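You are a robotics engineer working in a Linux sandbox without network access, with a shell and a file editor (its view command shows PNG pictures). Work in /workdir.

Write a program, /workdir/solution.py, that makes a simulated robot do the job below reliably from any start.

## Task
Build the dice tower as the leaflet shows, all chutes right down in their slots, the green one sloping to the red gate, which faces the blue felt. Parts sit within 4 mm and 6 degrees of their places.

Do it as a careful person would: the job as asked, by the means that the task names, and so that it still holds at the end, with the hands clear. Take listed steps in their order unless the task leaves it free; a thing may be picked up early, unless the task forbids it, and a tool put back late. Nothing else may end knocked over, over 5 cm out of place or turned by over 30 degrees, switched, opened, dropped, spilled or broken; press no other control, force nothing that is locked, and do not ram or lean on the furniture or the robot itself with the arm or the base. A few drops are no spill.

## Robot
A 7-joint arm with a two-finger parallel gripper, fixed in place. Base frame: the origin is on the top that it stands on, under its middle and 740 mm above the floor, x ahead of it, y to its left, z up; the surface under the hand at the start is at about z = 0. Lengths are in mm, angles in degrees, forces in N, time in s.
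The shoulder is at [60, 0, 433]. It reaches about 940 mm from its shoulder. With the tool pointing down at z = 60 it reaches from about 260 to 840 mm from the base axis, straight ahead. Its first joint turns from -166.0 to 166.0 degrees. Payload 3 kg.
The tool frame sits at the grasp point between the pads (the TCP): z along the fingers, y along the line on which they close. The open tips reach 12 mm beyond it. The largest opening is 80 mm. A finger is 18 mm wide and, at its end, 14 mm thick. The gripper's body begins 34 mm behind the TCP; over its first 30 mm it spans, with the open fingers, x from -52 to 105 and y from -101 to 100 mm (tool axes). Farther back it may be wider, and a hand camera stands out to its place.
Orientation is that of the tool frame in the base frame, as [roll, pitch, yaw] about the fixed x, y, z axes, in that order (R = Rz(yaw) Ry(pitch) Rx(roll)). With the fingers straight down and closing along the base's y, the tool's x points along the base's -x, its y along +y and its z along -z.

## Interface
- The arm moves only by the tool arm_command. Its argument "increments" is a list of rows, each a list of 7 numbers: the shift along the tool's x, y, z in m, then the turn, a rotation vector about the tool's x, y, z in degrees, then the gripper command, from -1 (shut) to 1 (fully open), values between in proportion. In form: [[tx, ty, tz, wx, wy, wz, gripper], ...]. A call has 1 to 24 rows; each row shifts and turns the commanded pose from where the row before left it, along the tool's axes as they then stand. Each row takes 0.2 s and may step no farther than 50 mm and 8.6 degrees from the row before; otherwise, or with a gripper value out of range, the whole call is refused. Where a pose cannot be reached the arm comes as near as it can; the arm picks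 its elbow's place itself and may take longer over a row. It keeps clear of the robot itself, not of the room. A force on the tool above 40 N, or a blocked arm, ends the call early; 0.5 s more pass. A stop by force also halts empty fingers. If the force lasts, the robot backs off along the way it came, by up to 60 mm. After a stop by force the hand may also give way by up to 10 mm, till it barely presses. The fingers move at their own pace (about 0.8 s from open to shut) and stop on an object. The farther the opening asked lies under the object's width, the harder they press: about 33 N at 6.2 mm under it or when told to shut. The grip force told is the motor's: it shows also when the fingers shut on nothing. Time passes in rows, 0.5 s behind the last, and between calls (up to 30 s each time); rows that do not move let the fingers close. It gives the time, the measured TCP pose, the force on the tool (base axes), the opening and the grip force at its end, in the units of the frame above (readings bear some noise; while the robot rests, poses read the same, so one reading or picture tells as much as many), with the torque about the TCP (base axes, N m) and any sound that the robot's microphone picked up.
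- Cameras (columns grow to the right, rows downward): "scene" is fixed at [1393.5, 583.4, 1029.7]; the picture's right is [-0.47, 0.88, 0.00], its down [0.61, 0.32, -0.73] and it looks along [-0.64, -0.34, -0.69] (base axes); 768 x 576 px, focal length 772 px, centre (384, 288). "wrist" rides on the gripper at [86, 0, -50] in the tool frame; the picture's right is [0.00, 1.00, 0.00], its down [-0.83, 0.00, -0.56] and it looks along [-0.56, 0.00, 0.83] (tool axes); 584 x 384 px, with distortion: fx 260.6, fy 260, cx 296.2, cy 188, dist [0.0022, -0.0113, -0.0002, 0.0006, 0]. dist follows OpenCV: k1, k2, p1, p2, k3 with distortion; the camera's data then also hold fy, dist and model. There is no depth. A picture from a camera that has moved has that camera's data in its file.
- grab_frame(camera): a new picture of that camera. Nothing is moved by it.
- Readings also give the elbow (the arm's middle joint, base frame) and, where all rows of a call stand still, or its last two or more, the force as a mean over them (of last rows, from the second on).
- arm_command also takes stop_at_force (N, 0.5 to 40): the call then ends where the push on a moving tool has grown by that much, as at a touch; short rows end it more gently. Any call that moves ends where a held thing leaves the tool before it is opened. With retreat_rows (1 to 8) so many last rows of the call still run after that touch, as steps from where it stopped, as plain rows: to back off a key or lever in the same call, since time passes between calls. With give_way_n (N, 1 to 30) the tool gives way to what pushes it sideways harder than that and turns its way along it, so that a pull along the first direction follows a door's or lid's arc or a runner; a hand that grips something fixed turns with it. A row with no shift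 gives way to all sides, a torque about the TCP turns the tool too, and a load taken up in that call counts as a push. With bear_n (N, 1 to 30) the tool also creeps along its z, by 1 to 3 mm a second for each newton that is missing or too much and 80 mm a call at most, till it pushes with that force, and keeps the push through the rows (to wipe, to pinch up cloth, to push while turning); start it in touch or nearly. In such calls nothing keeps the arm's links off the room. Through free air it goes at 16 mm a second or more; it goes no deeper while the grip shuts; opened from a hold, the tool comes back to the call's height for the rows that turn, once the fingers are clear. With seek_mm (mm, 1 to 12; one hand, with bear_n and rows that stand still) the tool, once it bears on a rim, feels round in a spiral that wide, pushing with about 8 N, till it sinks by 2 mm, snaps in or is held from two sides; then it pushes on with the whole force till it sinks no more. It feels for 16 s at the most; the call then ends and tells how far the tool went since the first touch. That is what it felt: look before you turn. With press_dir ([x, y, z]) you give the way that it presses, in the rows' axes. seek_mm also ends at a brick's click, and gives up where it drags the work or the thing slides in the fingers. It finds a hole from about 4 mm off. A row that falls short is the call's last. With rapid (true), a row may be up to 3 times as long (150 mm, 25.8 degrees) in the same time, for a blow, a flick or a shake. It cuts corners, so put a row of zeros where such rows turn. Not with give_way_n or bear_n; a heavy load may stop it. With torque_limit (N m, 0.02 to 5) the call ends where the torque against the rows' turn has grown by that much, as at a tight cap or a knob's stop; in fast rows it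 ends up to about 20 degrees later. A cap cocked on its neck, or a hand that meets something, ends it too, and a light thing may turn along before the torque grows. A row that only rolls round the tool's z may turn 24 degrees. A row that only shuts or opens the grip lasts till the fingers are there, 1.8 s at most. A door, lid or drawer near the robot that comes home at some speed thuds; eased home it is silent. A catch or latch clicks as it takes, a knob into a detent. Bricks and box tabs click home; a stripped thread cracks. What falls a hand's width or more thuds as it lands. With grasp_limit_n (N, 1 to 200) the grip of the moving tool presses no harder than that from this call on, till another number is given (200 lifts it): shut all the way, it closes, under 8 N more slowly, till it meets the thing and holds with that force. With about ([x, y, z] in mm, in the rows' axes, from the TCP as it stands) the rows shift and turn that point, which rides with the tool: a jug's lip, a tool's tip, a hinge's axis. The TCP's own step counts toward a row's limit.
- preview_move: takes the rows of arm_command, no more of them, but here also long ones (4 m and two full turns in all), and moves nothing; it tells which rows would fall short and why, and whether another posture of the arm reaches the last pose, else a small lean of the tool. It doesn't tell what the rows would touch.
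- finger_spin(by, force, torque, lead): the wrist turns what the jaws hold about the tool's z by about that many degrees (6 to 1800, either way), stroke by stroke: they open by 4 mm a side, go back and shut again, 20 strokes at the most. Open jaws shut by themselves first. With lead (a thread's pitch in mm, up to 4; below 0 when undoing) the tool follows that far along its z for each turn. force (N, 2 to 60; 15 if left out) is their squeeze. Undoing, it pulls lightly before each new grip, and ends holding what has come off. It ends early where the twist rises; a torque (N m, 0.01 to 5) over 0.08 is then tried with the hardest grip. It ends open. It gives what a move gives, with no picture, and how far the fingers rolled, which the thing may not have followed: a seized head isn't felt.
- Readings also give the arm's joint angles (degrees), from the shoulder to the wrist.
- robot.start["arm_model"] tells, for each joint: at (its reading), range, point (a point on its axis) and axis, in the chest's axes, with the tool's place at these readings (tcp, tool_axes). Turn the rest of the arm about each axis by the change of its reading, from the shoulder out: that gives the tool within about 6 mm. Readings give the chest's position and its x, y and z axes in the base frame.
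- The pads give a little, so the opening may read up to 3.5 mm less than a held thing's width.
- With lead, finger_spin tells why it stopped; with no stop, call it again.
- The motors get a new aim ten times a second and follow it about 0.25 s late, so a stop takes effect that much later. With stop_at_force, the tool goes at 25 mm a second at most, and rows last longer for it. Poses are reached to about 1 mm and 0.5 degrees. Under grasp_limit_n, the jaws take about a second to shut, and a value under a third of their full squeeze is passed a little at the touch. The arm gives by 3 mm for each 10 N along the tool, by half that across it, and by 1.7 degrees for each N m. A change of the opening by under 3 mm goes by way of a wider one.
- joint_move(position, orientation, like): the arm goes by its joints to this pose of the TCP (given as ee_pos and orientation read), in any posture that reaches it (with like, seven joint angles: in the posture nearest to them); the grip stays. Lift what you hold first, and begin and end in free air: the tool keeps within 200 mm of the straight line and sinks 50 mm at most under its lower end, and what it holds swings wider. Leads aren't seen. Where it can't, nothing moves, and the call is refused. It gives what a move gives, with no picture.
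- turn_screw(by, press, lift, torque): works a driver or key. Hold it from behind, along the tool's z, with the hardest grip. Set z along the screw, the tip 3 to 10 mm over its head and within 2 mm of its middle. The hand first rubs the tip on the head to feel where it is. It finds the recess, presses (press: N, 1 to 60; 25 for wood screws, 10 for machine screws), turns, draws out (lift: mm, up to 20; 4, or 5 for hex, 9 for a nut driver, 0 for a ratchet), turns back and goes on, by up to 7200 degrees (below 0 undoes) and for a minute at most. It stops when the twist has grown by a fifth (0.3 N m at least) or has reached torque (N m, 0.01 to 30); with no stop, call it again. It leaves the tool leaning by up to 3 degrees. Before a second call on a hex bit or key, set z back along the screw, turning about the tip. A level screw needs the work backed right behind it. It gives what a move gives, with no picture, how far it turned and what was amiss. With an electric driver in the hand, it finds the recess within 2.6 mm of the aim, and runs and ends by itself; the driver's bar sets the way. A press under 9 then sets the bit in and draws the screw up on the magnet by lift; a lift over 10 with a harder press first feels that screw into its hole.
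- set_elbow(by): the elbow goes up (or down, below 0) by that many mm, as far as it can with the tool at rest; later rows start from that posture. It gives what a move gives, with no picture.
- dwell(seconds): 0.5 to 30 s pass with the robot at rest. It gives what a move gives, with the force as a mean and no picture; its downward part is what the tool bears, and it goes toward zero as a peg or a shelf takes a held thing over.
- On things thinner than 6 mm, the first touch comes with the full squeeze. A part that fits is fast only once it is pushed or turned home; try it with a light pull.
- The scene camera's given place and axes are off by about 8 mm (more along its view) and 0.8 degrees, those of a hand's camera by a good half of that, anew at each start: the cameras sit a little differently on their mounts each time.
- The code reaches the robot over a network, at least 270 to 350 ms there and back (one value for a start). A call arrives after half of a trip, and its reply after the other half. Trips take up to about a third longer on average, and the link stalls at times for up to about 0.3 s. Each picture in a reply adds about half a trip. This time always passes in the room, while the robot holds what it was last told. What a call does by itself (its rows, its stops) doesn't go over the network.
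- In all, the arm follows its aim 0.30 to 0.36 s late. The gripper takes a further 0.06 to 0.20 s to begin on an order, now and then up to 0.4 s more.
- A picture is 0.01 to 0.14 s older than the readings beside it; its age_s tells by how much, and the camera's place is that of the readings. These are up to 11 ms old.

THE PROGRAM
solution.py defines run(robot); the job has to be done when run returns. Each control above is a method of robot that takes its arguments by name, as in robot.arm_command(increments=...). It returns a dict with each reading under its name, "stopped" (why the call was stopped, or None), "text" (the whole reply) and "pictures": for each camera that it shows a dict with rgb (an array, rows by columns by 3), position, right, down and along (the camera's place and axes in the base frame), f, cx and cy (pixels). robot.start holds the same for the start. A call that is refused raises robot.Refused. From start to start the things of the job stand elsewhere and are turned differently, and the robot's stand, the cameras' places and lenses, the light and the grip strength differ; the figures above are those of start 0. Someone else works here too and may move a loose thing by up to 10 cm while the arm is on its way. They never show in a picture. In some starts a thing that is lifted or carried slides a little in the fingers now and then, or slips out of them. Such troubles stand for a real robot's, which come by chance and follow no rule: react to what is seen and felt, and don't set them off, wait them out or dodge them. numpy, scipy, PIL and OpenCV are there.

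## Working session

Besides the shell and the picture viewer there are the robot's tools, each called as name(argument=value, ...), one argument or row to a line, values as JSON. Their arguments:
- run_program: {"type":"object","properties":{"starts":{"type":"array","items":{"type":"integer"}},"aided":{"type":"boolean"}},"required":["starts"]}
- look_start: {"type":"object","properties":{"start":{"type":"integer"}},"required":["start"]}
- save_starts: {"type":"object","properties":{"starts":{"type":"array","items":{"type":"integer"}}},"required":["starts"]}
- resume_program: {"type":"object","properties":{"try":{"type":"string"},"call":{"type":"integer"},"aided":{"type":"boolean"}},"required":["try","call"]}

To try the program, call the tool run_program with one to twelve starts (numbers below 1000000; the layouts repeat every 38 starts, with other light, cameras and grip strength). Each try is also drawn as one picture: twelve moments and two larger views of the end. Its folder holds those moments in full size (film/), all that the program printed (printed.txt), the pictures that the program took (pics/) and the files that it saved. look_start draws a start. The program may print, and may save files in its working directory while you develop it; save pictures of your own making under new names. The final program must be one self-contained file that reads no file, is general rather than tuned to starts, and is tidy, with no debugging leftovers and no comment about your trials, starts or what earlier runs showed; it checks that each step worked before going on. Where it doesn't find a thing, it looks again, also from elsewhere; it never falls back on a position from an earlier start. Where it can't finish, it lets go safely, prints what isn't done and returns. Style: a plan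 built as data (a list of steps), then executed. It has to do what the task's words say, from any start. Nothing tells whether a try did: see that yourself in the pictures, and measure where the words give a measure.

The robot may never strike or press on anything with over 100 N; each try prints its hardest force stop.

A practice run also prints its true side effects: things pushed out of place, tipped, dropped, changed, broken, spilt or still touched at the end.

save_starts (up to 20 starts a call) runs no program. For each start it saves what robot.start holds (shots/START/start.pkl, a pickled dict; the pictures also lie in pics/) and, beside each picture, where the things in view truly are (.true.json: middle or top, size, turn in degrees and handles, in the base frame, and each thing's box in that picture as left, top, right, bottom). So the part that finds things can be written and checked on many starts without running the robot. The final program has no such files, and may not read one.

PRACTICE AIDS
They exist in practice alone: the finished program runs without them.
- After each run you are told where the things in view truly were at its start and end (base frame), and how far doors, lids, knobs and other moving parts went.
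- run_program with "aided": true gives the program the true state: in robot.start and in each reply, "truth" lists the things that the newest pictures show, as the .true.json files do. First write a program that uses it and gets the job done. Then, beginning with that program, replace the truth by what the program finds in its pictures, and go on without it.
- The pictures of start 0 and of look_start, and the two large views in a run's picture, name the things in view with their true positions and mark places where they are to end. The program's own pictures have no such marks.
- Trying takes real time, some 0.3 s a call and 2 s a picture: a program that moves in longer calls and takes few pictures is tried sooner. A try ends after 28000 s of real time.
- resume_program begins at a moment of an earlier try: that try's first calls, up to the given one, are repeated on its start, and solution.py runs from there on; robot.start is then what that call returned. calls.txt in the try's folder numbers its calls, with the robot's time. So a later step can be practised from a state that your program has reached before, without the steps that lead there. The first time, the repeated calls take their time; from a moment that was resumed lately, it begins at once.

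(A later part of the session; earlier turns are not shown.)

```bash
cd /workdir && cat src/f_* src/g_*
```

```text
# --------------------------------------------------------------------------- robot controls


class Trouble(Exception):
    """A step did not work out."""


class Refusal(Trouble):
    """The robot would not carry out an order."""


class OutOfReach(Trouble):
    """There is no posture for what was asked."""


class Hand:
    """The robot's controls in terms of tool poses; keeps the commanded pose and the last readings."""

    def __init__(self, robot):
        self.robot = robot
        self.jaws = 1.0
        self.note(robot.start)
        self.aim = self.pose

    def note(self, reply):
        self.pose = frame(Rotation.from_euler("xyz", reply["orientation"], degrees=True).as_matrix(), reply["ee_pos"])
        self.q = np.array(reply["joint angles"], float)
        self.opening = reply["grip_width"]
        self.stopped = reply.get("stopped")
        if self.stopped:
            self.aim = self.pose
        return self.stopped

    def order(self, control, **arguments):
        try:
            return getattr(self.robot, control)(**arguments)
        except self.robot.Refused as refusal:
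            raise Refusal(f"{control} was refused ({refusal})")

    def follow(self, poses, **options):
        for first in range(0, len(poses), 24):
            batch = [self.aim] + poses[first:first + 24]
            steps = [untwist(inv(a) @ b) for a, b in zip(batch, batch[1:])]
            rows = [[*(step[:3] / 1000).tolist(), *step[3:].tolist(), self.jaws] for step in steps]
            reply = self.order("arm_command", increments=rows, **options)
            self.aim = batch[-1]
            if self.note(reply):
                if "row's line" in self.stopped:
                    self.aim = min(subdivide(batch, 0.2, 1)[::-1], key=lambda pose: gap(pose, self.pose)[0])
                break
        return self.stopped

    def move(self, *path, mm=20.0, degrees=6.0):
        """Follows straight lines through poses in free air, and comes to rest."""
        if self.follow(subdivide([self.aim, *path], mm, degrees) + [path[-1]]):
            raise Trouble(f"the arm was stopped ({self.stopped})")
        if gap(self.pose, self.aim)[0] > 6:
            self.aim = self.pose
            raise Trouble("the arm fell short")

    def feel(self, *path, force, mm=1.2):
        """Follows straight lines slowly till the tool touches something; tells whether it did."""
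        stopped = self.follow(subdivide([self.aim, *path], mm, 1.5) + [path[-1]], stop_at_force=force)
        if stopped and "force" not in stopped:
            raise Trouble(f"the arm was stopped ({stopped})")
        return bool(stopped)

    def settle(self, within=0.5):
        """Takes out what the joints' friction leaves of the tool's error."""
        goal = self.aim
        for _ in range(2):
            error = (goal - self.pose)[:3, 3]
            if np.linalg.norm(error) > within:
                self.move(shift(*0.8 * error) @ self.aim)

    def rest(self, seconds=0.5):
        self.note(self.order("dwell", seconds=seconds))

    def set_jaws(self, opening):
        self.jaws = float(np.clip(opening / 40 - 1, -1, 1))
        self.follow([self.aim] * 4)

    def hop(self, q):
        """Goes straight by the joints to a posture; a leg that the robot refuses is gone by rows instead."""
        for leg in short_legs(self.q, q):
            pose = tool_pose(leg)
            angles = Rotation.from_matrix(pose[:3, :3]).as_euler("xyz", degrees=True)
            try:
                reply = self.order("joint_move", position=pose[:3, 3].tolist(), orientation=angles.tolist(),
                                   like=leg.tolist())
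            except Refusal:
                trace("NOTE hop by rows")
                self.move(*(tool_pose(self.q + (leg - self.q) * share) for share in np.linspace(0.1, 1, 10)))
                continue
            self.aim = pose
            if self.note(reply):
                raise Trouble(f"the arm was stopped ({self.stopped})")


# ------------------------------------------------------------------- knowing the work place

SHAPES = {"base": BASE, "leaflet": LEAFLET, "chute tray": CHUTE_TRAY, "wall tray": WALL_TRAY, "crown": CROWN,
          "first side wall": SIDE_WALL, "second side wall": SIDE_WALL, "green chute": LONG_CHUTE,
          "first yellow chute": SHORT_CHUTE, "second yellow chute": SHORT_CHUTE,
          "red wall": RED_WALL, "blue wall": BLUE_WALL}
# The tray that a plate comes on, and its slot in that tray's rack.
RACKS = {"first side wall": ("chute tray", -55, -65), "second side wall": ("chute tray", -55, 5),
         "green chute": ("chute tray", 55, 75), "first yellow chute": ("chute tray", 55, 5),
         "second yellow chute": ("chute tray", 55, -65),
         "red wall": ("wall tray", -55, -65), "blue wall": ("wall tray", -55, 5)}
TRAYS = ("chute tray", "wall tray")
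PAINT = {SIDE_WALL: "sand", LONG_CHUTE: "green", SHORT_CHUTE: "yellow", RED_WALL: "red", BLUE_WALL: "blue", CROWN: "stone"}
DOWN = ry(180)
RAISED = (-15, 0, 115, 0, 105, 0)          # joints 2 to 7 with the hand high and the elbow over the shoulder
# Sets of views, each a choice of turns from the outward direction, of elevations and of distances.
WIDE_VIEWS = [((0, 25, -25), (75, 62, 50, 40), (400, 470, 340)), ((90, -90, 60, -60, 120, -120), (60, 50, 40), (400, 470, 340))]
CLOSE_VIEWS = [((0, 25, -25), (85, 72, 55, 40), (200, 250, 310)), ((80, 110, 50), (55, 65, 42), (200, 250, 310)),
               ((-80, -110, -50), (55, 65, 42), (200, 250, 310))]


def up(mm):
    return shift(0, 0, mm)


def viewpoint(target, azimuth, elevation, distance):
    """The tool pose from which the wrist camera looks at a point."""
    return shift(*target) @ rz(azimuth) @ ry(90 + elevation) @ rz(90) @ up(-distance) @ inv(MOUNT)


def outward(point, *turns):
    """Compass directions, counted from the one that leads from the shoulder to a point."""
    return [heading(point - SHOULDER) + turn for turn in turns]


def lying(shape):
    """The ways in which a part can lie on the table, with its top toward x."""
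    return [ry(90) @ rz(turn) for turn in ((90, -90, 0, 180) if shape is CROWN else (90, -90))]


def covering_balls(shape, pose):
    radius = max(10.0, shape.half.min())
    axes = [middle + span(max(half - radius / 2, 0), int(np.ceil(half / radius)))
            if half > radius else middle for middle, half in zip(shape.middle, shape.half)]
    centres = apply(pose, grid(*axes))
    return np.c_[centres, np.full(len(centres), radius)]


class Room:
    """Keeps track of where the things are, looks at them, and moves the arm between them."""

    def __init__(self, robot):
        self.hand = Hand(robot)
        self.things = {name: Thing(name, shape) for name, shape in SHAPES.items()}
        self.correction = {"wrist": np.eye(4), "scene": np.eye(4)}
        self.white = {}
        self.margin = 25.0
        self.limits = []
        self.racked = set(RACKS)
        self.built = []

    # ---- what is where

    @property
    def tower(self):
        return self.things["base"].pose @ TOWER

    def known(self, without=()):
        return [thing for thing in self.things.values() if thing.pose is not None and thing.name not in without]

    def table_frame(self):
        """From the kit's row on the table: x leads from tray to tray, y toward the leaflet (a mirrored frame will do)."""
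        first, second, leaflet = (self.things[name].pose[:3, 3] for name in (*TRAYS, "leaflet"))
        along = unit(second - first)
        back = unit(leaflet - first - along * ((leaflet - first) @ along))
        return frame(np.array([along, back, Z]).T, first)

    def fence(self):
        """Boxes behind the leaflet and past both trays: the arm stays over the table, for walls may stand there."""
        table = self.table_frame()
        leaflet, tray = (apply(inv(table), self.things[name].pose[:3, 3]) for name in ("leaflet", TRAYS[1]))
        return [(table @ shift(x, y), np.full(3, 2000.0))
                for x, y in ((0, leaflet[1] + 2230), (-2400, 0), (tray[0] + 2400, 0))]

    def boxes(self, without=()):
        out = list(self.limits)
        for thing in self.known(without):
            if thing.shape is LEAFLET:
                out.append((thing.pose @ BOARD @ shift(0, 60, 148), np.array([210, 60, 150]) + self.margin + 3))
            elif thing.name in TRAYS:
                out.append((thing.pose @ up(6), np.array([125, 130, 6]) + self.margin))
                out.append((thing.pose @ shift(-55, -30, 13), np.array([37, 48, 13]) + self.margin))
            elif not thing.held:
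                out.append(thing.box(self.margin))
        return out

    def in_hand(self):
        return next((thing for thing in self.known() if thing.held), None)

    def load(self):
        part = self.in_hand()
        return np.r_[finger_balls(self.hand.opening), covering_balls(part.shape, part.pose) if part else NO_LOAD]

    def set_pose(self, name, pose):
        """Notes a thing's new place, and that of all that stands in it."""
        thing = self.things[name]
        for part, (tray, x, y) in RACKS.items():
            if tray == name and part in self.racked:
                self.things[part].pose = pose @ shift(x, y, TRAY_FLOOR)
        if name == "base":
            for part in self.built:
                self.things[part].pose = pose @ inv(thing.pose) @ self.things[part].pose
        thing.pose = pose

    def ground(self, point):
        """The height of the table, or of the floor of a tray, under a point."""
        on_tray = any((np.abs(apply(inv(self.things[tray].pose), point)[:2]) < (120, 125)).all() for tray in TRAYS)
        return TRAY_FLOOR if on_tray else 0.0

    def is_clear(self, points, without):
        """Whether some points all lie above the table and outside the things on it."""
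        return points[:, 2].min() > 0 and not any(thing.shape.contains(apply(inv(thing.pose), points)).any()
                                                  for thing in self.known([without]))

    # ---- moving and looking

    def carrying_risk(self, points):
        """Grows where it is unwise to carry things: toward the table's front edge, and high up."""
        return 7 * ramp(-apply(inv(self.table_frame()), points)[..., 1], -20, 150) ** 2 + 8 * ramp(points[..., 2], 280, 600)

    def go(self, q):
        for margin in (30.0, 15.0):
            way = route(self.hand.q, q, self.boxes(), self.load(), margin, self.in_hand() and self.carrying_risk)
            if way:
                for posture in way:
                    self.hand.hop(posture)
                self.hand.rest()
                return
        raise OutOfReach("no free way for the arm")

    def picture(self, camera="wrist", data=None):
        data = data or self.hand.order("grab_frame", camera=camera)["pictures"][camera]
        return Picture(data, self.correction[camera], self.hand.q, self.hand.opening, camera == "wrist",
                       self.white.get(camera))

    def look(self, target, azimuths, elevations, distances, thing=None):
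        """Takes a wrist picture of a point from the handiest of the given views; earlier ones are preferred."""
        boxes, load, best, posture = self.boxes(), self.load(), -np.inf, None
        views = [(0.01 * i + 0.06 * j + 0.12 * k, viewpoint(target, azimuth, elevation, distance))
                 for (i, azimuth), (j, elevation), (k, distance)
                 in itertools.product(enumerate(azimuths), enumerate(elevations), enumerate(distances))]
        for cost, pose in sorted(views, key=lambda view: view[0]):
            if worth(1.0) - cost < best:
                break
            cost += max(0, 1 - room_at([pose], boxes, load) / 22)
            value, _, q = best_posture([[pose]], boxes, self.hand.q, load, step=7.0)
            if thing is not None and value - cost > best:
                cost += 1.5 * self.hidden_share(thing, (pose @ MOUNT)[:3, 3])
            if value - cost > best:
                best, posture = value - cost, q
        if posture is None:
            raise OutOfReach("no place to look from")
        self.go(posture)
        return self.picture()

    def hidden_share(self, thing, eye):
        points = apply(thing.pose, thing.shape.points[::7])
        hidden = np.zeros(len(points), bool)
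        for other in self.known([thing.name]):
            if not other.held:
                hidden |= other.shape.hides(apply(inv(other.pose), eye), apply(inv(other.pose), points))
        return hidden.mean()

    def measure(self, name, pictures, doubt, enough, pivot=(0, 0, 0)):
        """Refines a thing's place by its edges, if they are found well enough; tells whether they were."""
        thing = self.things[name]
        found = Thing(name, thing.shape, thing.pose, thing.held)
        result = fit(pictures, found, self.known([name]), doubt, pivot)
        if result.quality >= enough:
            self.set_pose(name, found.pose)
        return result.quality >= enough

    def confirm_base(self, picture):
        """Tells whether a picture shows the base near its place; a small change counts only in part."""
        before = self.things["base"].pose
        if not self.measure("base", [picture], (1.5, 1.5, 0, 0, 0, 0.7), 0.45, TOWER[:3, 3]):
            return False
        distance, angle = gap(before @ TOWER, self.tower)
        if distance < 3 and angle < 1.5:
            self.set_pose("base", before)
            self.measure("base", [picture], (0.15, 0.15, 0, 0, 0, 0.12), 0.0, TOWER[:3, 3])
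        return True

    # ---- finding the kit

    def mask_leaflet(self, pictures):
        """Keeps the leaflet's drawings from being taken for the parts that they show."""
        pose = self.things["leaflet"].pose
        for picture in pictures if pose is not None else ():
            picture.block(apply(pose, on_board(span(210, 9), span(148, 7) + 148)))

    def survey(self):
        """Finds the large things in the scene camera's pictures, with the arm raised out of their way."""
        hand, start = self.hand, self.hand.robot.start["pictures"]["scene"]
        pictures = [self.picture("scene", start)]
        self.white["scene"] = pictures[0].white
        eye, along = pictures[0].pose[:3, 3], pictures[0].pose[:3, 2]
        middle = eye - along * eye[2] / along[2]
        area = middle + grid(span(480, 17), span(480, 17), (0, 160))

        def in_view(q):
            view = Picture(start, np.eye(4), q, 80, False, self.white["scene"])
            return view.free[view.index(view.project(area))].mean()

        hand.move(up(max(0, 440 - hand.aim[2, 3])) @ hand.aim)
        wanted = ["leaflet", "base", *TRAYS]
        raised = sorted((np.r_[azimuth, RAISED] for azimuth in outward(middle, 0, 30, -30)), key=in_view, reverse=True)
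        for q, enough in zip(raised, (0.75, 0.7, 0.58)):
            hand.hop(q)
            hand.rest()
            pictures.append(self.picture("scene"))
            for name in list(wanted):
                pose, quality = SIGNS[name].spot(pictures, middle, 700)
                trace("spot", name, quality)
                if quality > enough:
                    self.set_pose(name, pose)
                    wanted.remove(name)
                self.mask_leaflet(pictures)
            if not wanted:
                self.limits = self.fence()
                return
        raise Trouble("cannot find the " + " and the ".join(wanted))

    def overview(self, point, turns=(0, 45, -45, 90, -90)):
        picture = self.look(point, outward(point, *turns), (75, 62, 50), (400, 470, 340))
        self.white.setdefault("wrist", picture.white)
        return picture

    def locate(self, name):
        """Finds a thing near its last known place from above, and measures it roughly."""
        thing = self.things[name]
        centre = apply(thing.pose, thing.shape.middle)
        pictures = []
        for turns in ((0, 45, -45, 90, -90), (70, 110, 140), (-70, -110, -140)):
            pictures.append(self.overview(centre, turns))
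            if name != "leaflet":
                self.mask_leaflet(pictures[-1:])
            pose, quality = SIGNS[name].spot(pictures, centre, 200, step=7.0)
            trace("spot", name, quality)
            if quality > 0.55:
                found = Thing(name, thing.shape, pose)
                if fit(pictures, found, [], (5, 5, 0, 0, 0, 2.5)).quality > 0.45 or quality > 0.72:
                    self.set_pose(name, found.pose)
                    return pictures
        raise Trouble(f"cannot find the {name}")

    def spot_crown(self, picture, around, radius):
        self.mask_leaflet([picture])
        pose, quality = SIGNS["crown"].spot([picture], around, radius, (TRAY_FLOOR, 0), step=7.0)
        trace("spot crown", quality)
        if quality < 0.8:
            return False
        pose, _ = SIGNS["crown"].spot([picture], pose[:3, 3], 50, (self.ground(pose[:3, 3]),), step=4.0)
        self.things["crown"].pose = pose
        return self.measure("crown", [picture], (3, 3, 0, 0, 0, 3), 0.3)

    def calibrate_camera(self):
        """Measures the wrist camera's mount on the base, then finds all things again with that camera."""
        base = self.things["base"]
        self.correction["wrist"][:] = np.eye(4)
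        overviews = self.locate("base")
        target = apply(base.pose, (-25, 0, 28))
        pictures = [self.look(target, outward(target, *turns), elevations, (165, 200, 240))
                    for turns, elevations in (((0, 20, -20), (85, 75)), ((80, 100, 60), (60, 70)),
                                              ((-80, -100, -60), (60, 70)), ((0, 25, -25), (42, 50)))]
        quality = calibrate(pictures, base, self.correction["wrist"])
        trace("calibrate", quality, untwist(self.correction["wrist"]))
        if min(quality) < 0.35:
            raise Trouble("the pictures of the base do not agree")
        self.locate("leaflet")
        overviews = self.locate("wall tray") + overviews + self.locate("chute tray")
        any(self.spot_crown(picture, self.things["wall tray"].pose[:3, 3], 420) for picture in overviews)
        self.margin, self.limits = 2.0, self.fence()


    # ---- finding a part that has gone astray

    def seek_in(self, part, views, around, radius):
        """Takes such of some views as the arm can reach; if they show the part, notes its rough pose and returns them."""
        pictures = []
        for turns, elevations, distances in views:
            with contextlib.suppress(OutOfReach):
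                pictures.append(self.look(around, outward(around, *turns), elevations, distances))
        if len(pictures) < 2:
            return None
        alike = [apply(other.pose, other.shape.points) for other in self.known([part.name]) if other.shape is part.shape]
        if part.shape is BLUE_WALL:
            alike.append(apply(self.things["base"].pose, np.c_[FELT, np.full(4, 10)]))
        searched = [copy.copy(picture) for picture in pictures]
        for picture in searched:
            picture.free = picture.free.copy()
            for points in alike:
                picture.block(points)
        self.mask_leaflet(searched)
        pose, quality = silhouette(part.shape, PAINT[part.shape]).seek(searched, around, radius,
                                                                      lying(part.shape) + [np.eye(4), DOWN])
        trace("seek", part.name, quality, pose is not None and apply(pose, part.shape.middle))
        if quality < 0.6:
            return None
        part.pose = pose
        return pictures

    def inspect(self, part):
        """Measures from close by how a part lies; returns the pictures, or None and forgets its pose if it isn't there."""
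        middle = part.shape.middle
        pictures = self.seek_in(part, CLOSE_VIEWS, apply(part.pose, middle), 90)
        if pictures:
            turned = [part.pose @ shift(*middle) @ turn @ shift(*-middle) for turn in (rx(0), rx(180), ry(180), rz(180))]
            part.pose, quality = best_fit(pictures, part, turned, self.known([part.name]), ([2.5] * 6, [1] * 6), middle)
            trace("inspect", quality, apply(part.pose, middle), part.pose[2, :3])
            if quality > 0.52:
                return pictures
        part.pose = None
        return None

    def seek(self, part, last_seen):
        """Finds a part wherever and however it lies: round the place where it was last seen, then all over the table."""
        pictures = self.inspect(part) if part.pose is not None else None
        for around in [last_seen] + [self.things[name].pose[:3, 3] for name in ("base", *TRAYS, "leaflet")]:
            if not pictures and self.seek_in(part, WIDE_VIEWS, around * [1, 1, 0], 320):
                pictures = self.inspect(part)
        if not pictures:
            raise Trouble(f"cannot find the {part.name}")
        return pictures
```

```bash
cd /workdir && cat src/h_* src/i_*
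```

```text
# ------------------------------------------------------------------------- grips and fittings

# A way to hold a part: the tool's pose in the part's frame, the pose that the tool comes from,
# the width between the pads, and how awkward it is.
Grip = namedtuple("Grip", "pose hover width cost")

# How a part goes into its place. Into a slot it always goes along its own -z.
#   seats:    the poses that it may end in
#   grips:    the usual ways to hold it, which suit the tower; none where it is set down as it happens to be held
#   approach: offsets from the seat that lead up to it
#   force:    the push that counts as a touch
#   in_tower: whether seats and offsets are given in the tower's frame, rather than the robot's
#   mouth:    the least height over the seat at which it can catch; 0 where it only has to be set down
#   play:     sideways offsets to try in turn where it catches: well outside the mouth, and at it
#   let_go:   how far short of the seat the fingers have to let go of it
#   guides:   parts of the tower that it has to pass through or over
Fitting = namedtuple("Fitting", "part seats grips approach force in_tower mouth play let_go guides",
                     defaults=(False, 0.0, (), 0.0, ()))

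SIDE_WALLS = ("first side wall", "second side wall")
END_WALLS = ("red wall", "blue wall")
HOVER = 45.0


def search_pattern(pitch, doubt, reach):
    """Offsets on a grid within an ellipse, the likeliest first."""
    offsets = grid(np.arange(-12, 13) * pitch, np.arange(-12, 13) * pitch, 0)
    offsets = offsets[np.linalg.norm(offsets[:, :2] / reach, axis=1) <= 1]
    return offsets[np.argsort(np.log1p((offsets[:, :2] / doubt) ** 2).sum(1), kind="stable")[1:]]


WALL_PLAY = (search_pattern(1.2, (2.4, 0.9), (14.5, 2.7)),) * 2
CHUTE_PLAY = search_pattern(1.0, (4, 0.7), (9, 1.3)), search_pattern(1.0, (0.5, 2), (1.3, 3.2))
CROWN_PLAY = (search_pattern(2.0, (9, 9), (5, 5)),) * 2


def fingertip(turn):
    """The lowest point of the shut fingers in the tool's frame, for a tool that is turned like this."""
    lean = turn[2, 0]
    return np.array([-9 * np.sign(lean) * (abs(lean) > 0.1), 0, 12])


def jaws_for(grip):
    return min(80, grip.width + 9) if grip.width > 20 else 34


def finger_points(opening, path):
    """Points that fill the room which the fingers sweep along a straight path of the tool."""
    one = np.concatenate([grid(span(9, 5), opening / 2 + max(0, -z - 8) * 0.5 + np.linspace(0, 14, 4), z)
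                          for z in (12, 8, 3, -2, -7, -13, -20, -28)])
    return np.concatenate([apply(between(*path, share), np.r_[one, one * [1, -1, 1]])
                           for share in (0, 0.3, 0.55, 0.75, 0.9, 1)])


def from_above(pose, width, cost):
    return Grip(pose, up(HOVER) @ pose, width, cost)


def edge_grips(part, depth, steepest):
    """Grips on a plate's top edge, upright or tilted in its plane, with the fingertips so far down as the palm allows."""
    shape, grips = SHAPES[part], []
    for tilt, turn in itertools.product(sorted(range(-steepest, steepest + 1, 10), key=abs), (0, 180)):
        pose = rz(turn) @ ry(tilt) @ DOWN
        sunk = min(depth + apply(pose, fingertip(pose))[2], (28 - shape.half[0] * abs(pose[2, 0])) / abs(pose[2, 2]))
        grips.append(from_above(up(shape.middle[2] * 2 - sunk) @ pose, 5, abs(tilt) / 100))
    return grips


def pinches(shape):
    """Where the fingers can hold a part: frames whose y is the closing line, each with the width along that."""
    if shape is CROWN:
        one_side = [(shift(x, 33.2, 17), 11) for x in (0, -15, 15)] + [(shift(0, 33, 15) @ rx(90), 30)]
        return [(rz(side) @ pinch, width) for side in (0, 90, 180, 270) for pinch, width in one_side]
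    width, height = 2 * shape.half[0], 2 * shape.middle[2]
    heights = (57, 101, 146) if height > 100 else (height - 20, height - 8)
    found = [(up(z) @ rz(90), width + 0.9) for z in heights]
    found += [(shift(x, 0, z), 5) for x in (0, 15 - width / 2, width / 2 - 15) for z in (10, *heights[-2:])]
    return found + [(shift(x, 0, height / 2) @ rx(90), height + 0.9) for x in (0, -16, 16) if height < 100]


def any_grips(shape, pose):
    """All grips from above on a part that lies at a pose: deep ones, and such with the very tips, for a flat plate."""
    grips, body = [], [(shift(*shape.middle), shape.half)]
    for (pinch, width), turn in itertools.product(pinches(shape), (0, 180)):
        for roll in np.arange(0, 360, 7.5 if width > 20 else 15):
            tool = pinch @ rz(turn) @ ry(roll)
            lean = pose @ tool
            if lean[2, 2] > -0.45 or abs(lean[2, 1]) > 0.75:
                continue
            cost = np.linalg.norm(pinch[:3, 3] - shape.middle) / 400
            pads = [(4 * Z, cost), (fingertip(lean) + 3 * unit(lean[2, :3] * [1, 0, 1]), cost + 0.1)]
            for pad, cost in pads[:1 + (width > 20)]:
                at = tool @ shift(*-pad)
                grip = Grip(at, at @ up(-HOVER), width, cost)
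                if (box_clearance(place_balls((at[None, :3, :3], at[None, :3, 3]), BALLS.tool), body)[0] > 3
                        and not shape.contains(finger_points(jaws_for(grip), (grip.hover, at))).any()):
                    grips.append(grip)
    return sorted(grips, key=lambda grip: grip.cost)


def wall_fitting(part, side, let_go=0.0):
    """A wall on the side of the tower that faces so many degrees from the felt; end walls come in from the side."""
    out, is_end = rz(side)[:3, 0], part in END_WALLS
    seats = [shift(*out * WALL_OFFSET) @ rz(turn) for turn in ((90, -90) if is_end else (0,))]
    grips = edge_grips(part, 7 + let_go if let_go else 36, 30 if is_end else 40)
    approach = [out * 25 * is_end + Z * (TAB + 38), Z * (TAB + 34), Z * (TAB + 5)]
    return Fitting(part, seats, grips, approach, 7, True, TAB + 0.3, WALL_PLAY, let_go)


def chute_fitting(part, slot, nose):
    depth = (28 - SLOTS[slot][2] * SLOTS[slot][0]) * np.sqrt(2) + SLOT_WIDTH / 2
    seats = [up(1.3) @ slot_frame(slot) @ rz(turn) @ up(-nose) for turn in (0, 180)]
    grips = edge_grips(part, 25, 20 if slot == "top" else 0)
    approach = [seats[0][:3, 2] * (nose + depth + out) for out in (50, 22, 6)]
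    return Fitting(part, seats, grips, approach, 4, True, depth - 10, CHUTE_PLAY, guides=SIDE_WALLS)


def crown_fitting():
    seats = [up(WALL_HEIGHT - SKIRT) @ rz(turn) for turn in (0, 90, 180, 270)]
    grips = [from_above(up(height) @ rz(side) @ shift(0, 33.2) @ rz(turn) @ ry(tilt) @ DOWN, 11,
                        abs(tilt) / 150 + (height > 20) / 10)
             for height, tilts in ((19.5, (0, 15, -15, 30, -30)), (25.5, (15, -15, 30, -30, 42, -42)))
             for tilt in tilts for side in (0, 90, 180, 270) for turn in (0, 180)]
    approach = [Z * (SKIRT + height) for height in (35, 20, 6)]
    return Fitting("crown", seats, grips, approach, 5, True, SKIRT - 1, CROWN_PLAY, guides=SIDE_WALLS + END_WALLS)


FITTINGS = {fitting.part: fitting for fitting in (
    wall_fitting("first side wall", 90), wall_fitting("second side wall", -90),
    chute_fitting("green chute", "low", 34), chute_fitting("first yellow chute", "middle", 14),
    chute_fitting("second yellow chute", "top", 14),
    wall_fitting("red wall", 0), wall_fitting("blue wall", 180, let_go=13), crown_fitting())}


# ------------------------------------------------------------------------------ handling parts


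class Handler(Room):
    """Takes parts and sets them down."""

    def __init__(self, robot):
        super().__init__(robot)
        self.way_out = []
        self.tried = []         # the grips taken so far, each with the part's name
        self.slots = {}         # the rack slots that plates were taken from
        self.astray = {}        # the parts that do not stand ready, each with the place where it was last seen

    def leave(self):
        """Backs out of a narrow place the way that the hand came."""
        way, self.way_out = self.way_out, []
        if way:
            self.hand.move(*way, mm=8)

    def site(self, fitting):
        return self.tower if fitting.in_tower else np.eye(4)

    def paths(self, fitting, grip, site=None):
        """For each seat, the tool's path from free air to where it lets go."""
        site = self.site(fitting) if site is None else site
        return [[site @ shift(*offset) @ seat @ grip for offset in fitting.approach]
                + [site @ seat @ up(fitting.let_go) @ grip] for seat in fitting.seats]

    def placings(self, part, fitting, grip, width):
        """For each seat that a grip can serve: its index, and the postures before it as usable_postures gives them."""
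        if fitting.grips:
            boxes, fingers = self.boxes([part.name, *self.built]), finger_balls(14)
        else:
            boxes, fingers = self.boxes([part.name]), NO_LOAD
        for index, path in enumerate(self.paths(fitting, grip)):
            if room_at(path, boxes, fingers) < 0:
                continue
            if not fitting.grips:
                path.append(path[-1] @ up(-HOVER))
                if not self.is_clear(finger_points(width + 2, path[-2:]) + 2.7 * Z, part.name):
                    continue
            yield index, *usable_postures(path, boxes, fingers, step=5.0)

    def bring(self, part, fitting):
        """Carries the held part to the handiest seat's approach; returns that seat's index."""
        hand = self.hand
        options = [(worth(ease) - strain - np.linalg.norm(q - hand.q) / 900, index, q)
                   for index, *ways in self.placings(part, fitting, inv(part.pose), hand.opening)
                   for q, ease, strain in zip(*ways)]
        if not options:
            raise OutOfReach(f"the place for the {part.name} is out of reach")
        _, index, q = max(options, key=lambda option: option[0])
        self.go(q)
        return index

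    # ---- taking

    def approaches(self, part, pose, grip):
        """The postures from which a grip can be taken on a part at a pose, as usable_postures gives them."""
        path, opening = [pose @ grip.hover, pose @ grip.pose], jaws_for(grip)
        boxes, fingers = self.boxes([part.name]), finger_balls(opening)[2:]
        if room_at(path, boxes, fingers) < 0 or not self.is_clear(finger_points(opening + 1, path) + 2.7 * Z, part.name):
            return np.zeros((0, 7)), np.zeros(0), np.zeros(0)
        return usable_postures(path + [up(HOVER) @ path[1]] * (part.name in self.astray), boxes, fingers)

    def choose_grip(self, part, grips, fitting):
        """The grip, and the posture before it, that suit both picking and placing and keep the carry short; or None."""
        best, choice = -np.inf, None
        for grip in grips:
            cost = grip.cost + 0.2 * sum(name == part.name and sum(gap(pose, grip.pose)) < 14 for name, pose in self.tried)
            if worth(1.0) - cost < best:
                continue
            picks, pick_ease, pick_strain = self.approaches(part, part.pose, grip)
            if not len(picks) or worth(pick_ease.max()) - cost < best:
                continue
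            for _, places, place_ease, place_strain in self.placings(part, fitting, grip.pose, grip.width):
                value = (worth(np.minimum(pick_ease[:, None], place_ease)) - cost - (pick_strain[:, None] + place_strain) / 2
                         - np.linalg.norm(picks[:, None] - places, axis=2) / 900
                         - np.linalg.norm(picks - self.hand.q, axis=1)[:, None] / 4000).max(1, initial=-np.inf)
                if value.max() > best:
                    best, choice = value.max(), (grip, picks[value.argmax()])
                if best > worth(pick_ease.max()) - cost - 0.15:
                    break
        trace("grip", part.name, choice and untwist(choice[0].pose @ DOWN), choice and choice[0].width, best, choice and choice[1])
        return choice

    def take(self, part, grip, q, pictures):
        """Grips a part and lifts it; a last picture on the way refines what the given ones have shown."""
        hand = self.hand
        self.tried.append((part.name, grip.pose))
        self.go(q)
        hand.set_jaws(jaws_for(grip))
        pictures = [*pictures, self.picture()]
        doubt = [0.5] * 6 if part.name in self.astray else (0.7, 0.7, 0.1, 0.2, 0.1, 0.5)
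        if not (self.measure(part.name, pictures[-1:], doubt, 0.4) and self.measure(part.name, pictures, doubt, 0.4)):
            raise Trouble(f"the {part.name} has moved")
        hover, at = part.pose @ grip.hover, part.pose @ grip.pose
        self.way_out = [hover]
        hand.move(between(hover, at, 0.42), mm=10)
        if not hand.feel(at, force=5, mm=1.5 if part.name in self.astray else 3):
            hand.settle()
        elif hand.pose[2, 3] < at[2, 3] + 3.5:
            trace("touched", (hand.pose - at)[:3, 3])
            hand.move(up(0.5) @ hand.aim)
        else:
            raise Trouble(f"the fingers met something at the {part.name}")
        hand.set_jaws(0)
        trace("closed", hand.opening)
        if abs(hand.opening - grip.width) > 2.5 + grip.width / 30:
            hand.set_jaws(jaws_for(grip))
            raise Trouble(f"the fingers missed the {part.name}")
        slip = untwist(inv(self.picture().tool) @ at)
        trace("in hand", slip)
        if part.name in self.racked:
            self.racked.remove(part.name)
            self.slots[part.name] = part.pose
        part.pose, part.held = twist(slip * [1, 0, 1, 0, 1, 0]) @ inv(grip.pose), True
        self.way_out = [up(HOVER + 10) @ hand.aim]
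        if hand.feel(up(22) @ hand.aim, force=15, mm=4):
            raise Trouble(f"the {part.name} is stuck")
        self.leave()
        self.check_hold(part, self.picture())

    def check_hold(self, part, picture):
        """Makes sure that a part is still held, and measures how it lies in the fingers unless it is seen edge-on."""
        if self.hand.opening < 2:
            raise Trouble(f"the {part.name} has slipped out")
        tool = inv(part.pose)
        if self.hand.opening < 8 or self.measure(part.name, [picture], (1, 1, 1, 0.5, 0.5, 0.5), 0.6, tool[:3, 3]):
            return
        sagged = [shift(*picture.tool[2, :3] * -sag) @ part.pose for sag in range(-12, 22, 4)]
        doubt = np.r_[1.5, 1.5, 1.5, 1 + 2 * np.abs(tool[:3, 1])]
        pose, quality = best_fit([picture], part, sagged, [], [doubt], tool[:3, 3])
        if quality > 0.53:
            part.pose = pose

    # ---- setting down

    def hand_error(self, part, picture):
        """How far the held part is from where the hand was told to have it."""
        return apply(picture.tool, part.pose[:3, 3]) - apply(self.hand.aim, part.pose[:3, 3])

    def feel_in(self, part, fitting, place, error):
        """Slides the held part into its place; where it catches, backs off and tries again a little to the side.

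        It may hang lower in the fingers than it was taken: a stop well inside the mouth counts as the seat,
        and beside an upright slot a touch on the ledge tells a catch from a seat that is met very early.
        """
        hand = self.hand

        def tool(offset, height):
            return shift(*-error) @ place @ shift(*offset) @ up(height) @ inv(part.pose)

        def height_now():
            return (inv(place) @ hand.pose @ part.pose)[2, 3]

        centre = offset = np.zeros(3)
        has_ledge = part.shape is not CROWN and place[2, 2] > 0.9
        lowest, tries, way = np.inf, iter(()), [tool(offset, height_now() - 1.5)]
        while True:
            hand.feel(*way, tool(offset, fitting.let_go or -6), force=fitting.force)
            height = height_now()
            trace("feel", bool(hand.stopped), offset[:2], height, untwist(inv(place) @ hand.pose @ part.pose))
            if height < -4:
                raise Trouble(f"there is nothing under the {part.name}")
            if height < fitting.mouth - 3:
                return
            if has_ledge:
                beside, has_ledge = Y * np.copysign(8, (place - self.tower)[:3, 3] @ place[:3, 1]), False
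                hand.move(tool(offset, height + 25), tool(beside, height + 25), mm=6)
                hand.feel(tool(beside, fitting.mouth - 5), force=fitting.force, mm=2)
                sag = height_now() - fitting.mouth
                trace("ledge", sag)
                part.pose = part.pose @ up(-sag)
                if height - sag < fitting.mouth - 3:
                    way = [tool(beside, fitting.mouth + 4), tool(offset, fitting.mouth + 4)]
                    continue
                height -= sag
                way = [tool(beside, height + 4)]
            else:
                way = [tool(offset, height + 4)]
            if height < lowest - 4:
                lowest, centre, tries = height, offset, iter(fitting.play[int(height < fitting.mouth + 12)])
            step = next(tries, None)
            if step is None:
                raise Trouble(f"the {part.name} does not go in")
            offset = centre + step
            way.append(tool(offset, height + 4))

    def release(self, part, place, way_out):
        self.hand.set_jaws(self.hand.opening + 10)
        part.pose, part.held = place, False
        self.way_out = [way_out]

    def free_places(self, part, stances, turns):
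        """Poses in which a part would rest on a clear spot of the table or of a tray, the handiest first."""
        table, boxes = self.table_frame(), self.boxes([part.name, *TRAYS]) + STAND
        length = apply(inv(table), self.things[TRAYS[1]].pose[:3, 3])[0]
        spots = apply(table, grid(np.arange(-90, length + 91, 45), np.arange(-90, 181, 45), 0))
        for spot in sorted(spots, key=lambda spot: abs(np.hypot(*(spot - SHOULDER)[:2]) - 470)):
            for (index, stance), turn in itertools.product(enumerate(stances), turns):
                half = np.abs(stance[:3, :3]) @ part.shape.half
                ground = shift(*spot[:2], self.ground(spot)) @ rz(heading(SHOULDER - spot) + turn)
                area = apply(ground, grid(*(span(size + 12, int(size / 2) + 8) for size in half[:2]), 2))
                if (apply(inv(table), area)[:, 1].min() > -130 and self.is_clear(area, part.name)
                        and box_clearance(np.pad(area, ((0, 0), (0, 1)))[None], boxes)[0] > 0):
                    yield index, ground @ up(half[2]) @ stance @ shift(*-part.shape.middle)

    def resting(self, part, stances, turns, next_grips):
        """A fitting for free places, at which one of the next grips (a list for each stance) can be taken with ease."""
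        seats = (pose for index, pose in self.free_places(part, stances, turns)
                 if any(self.approaches(part, pose, grip)[1].max(initial=0) > 0.4 for grip in next_grips[index]))
        return Fitting(part.name, list(itertools.islice(seats, 32)), (), [Z * HOVER, Z * 14], 3)

    def parking(self, part):
        """A fitting for the empty slots that a plate can stand in."""
        slots = [slot for name, slot in self.slots.items() if RACKS[name][:2] == RACKS.get(part.name, ())[:2]]
        if part.shape is SIDE_WALL:
            slots += [self.tower @ rz(side) @ shift(0, WALL_OFFSET) for side in (0, 90, 180, 270)]
        seats = [slot @ rz(turn) for slot in slots for turn in (0, 180)
                 if all(gap(slot, self.things[name].pose)[0] > 10 for name in self.built)]
        depth = 17.6 if part.name in SIDE_WALLS + END_WALLS else 9.6
        return Fitting(part.name, seats, (), [Z * (depth + 38), Z * (depth + 8)], 4, False, depth, WALL_PLAY)

    def berths(self, part):
        """Fittings for the places where a part may be set down, the best first.

        At last it may be laid down, but only so that it can be taken to one of the other places from there.
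        """
        fitting = FITTINGS[part.name]
        if part.name in SIDE_WALLS + END_WALLS:
            upright = [fitting._replace(grips=(), let_go=0.0)] * (part.name in self.astray) + [self.parking(part)]
        else:
            upright = [self.parking(part), self.resting(part, [np.eye(4)], range(0, 360, 45), [fitting.grips[:8]])]
        yield from upright
        stances = lying(part.shape)
        righting = [[grip for grip in any_grips(part.shape, stance) if grip.pose[2, 2] < -0.45 and any(
            ease.max(initial=0) > 0.3 for berth in upright for _, _, ease, _ in self.placings(part, berth, grip.pose, grip.width))]
            for stance in stances]
        yield self.resting(part, stances, range(0, 360, 45), righting)

    def put_down(self, part, berths):
        """Sets the held part down at the first of some berths that the arm can reach with it."""
        hand = self.hand
        for berth in berths:
            with contextlib.suppress(OutOfReach):
                index = self.bring(part, berth)
                break
        else:
            raise OutOfReach(f"there is nowhere to put the {part.name}")
        self.check_hold(part, self.picture())
        path, place = self.paths(berth, inv(part.pose))[index], self.site(berth) @ berth.seats[index]
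        trace("put down", berth.in_tower, berth.mouth, place[:3, 3], place[2, :3])
        self.way_out = path[-3::-1]
        if hand.feel(*path[:-1], force=5, mm=2.5):
            hand.move(up(4) @ hand.aim)
        if berth.mouth:
            self.feel_in(part, berth, place, self.hand_error(part, self.picture()))
        elif not hand.feel(up(-10) @ path[-1], force=berth.force, mm=0.8):
            raise Trouble(f"there is nothing under the {part.name}")
        self.release(part, place, hand.aim @ up(-HOVER))
        self.astray[part.name] = apply(place, part.shape.middle)
        if place[2, 2] > 0.9:
            del self.astray[part.name]
        if berth.in_tower:
            self.built.append(part.name)
        self.leave()

    def rescue(self, part):
        """Finds a part that is astray and handles it once, so that it stands ready or is a turn nearer to that."""
        berths, fitting = self.berths(part), FITTINGS[part.name]
        if not part.held:
            pictures = self.seek(part, self.astray[part.name])
            if part.pose[2, 2] > np.cos(np.radians(2.5)) and self.choose_grip(part, fitting.grips, fitting):
                del self.astray[part.name]
                return
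            grips = any_grips(part.shape, part.pose)
            for berth in berths:
                choice = self.choose_grip(part, grips, berth)
                if choice:
                    break
            else:
                raise OutOfReach(f"there is no grip on the {part.name} as it lies")
            berths = itertools.chain([berth], berths)
            self.take(part, *choice, pictures)
        self.put_down(part, berths)
```

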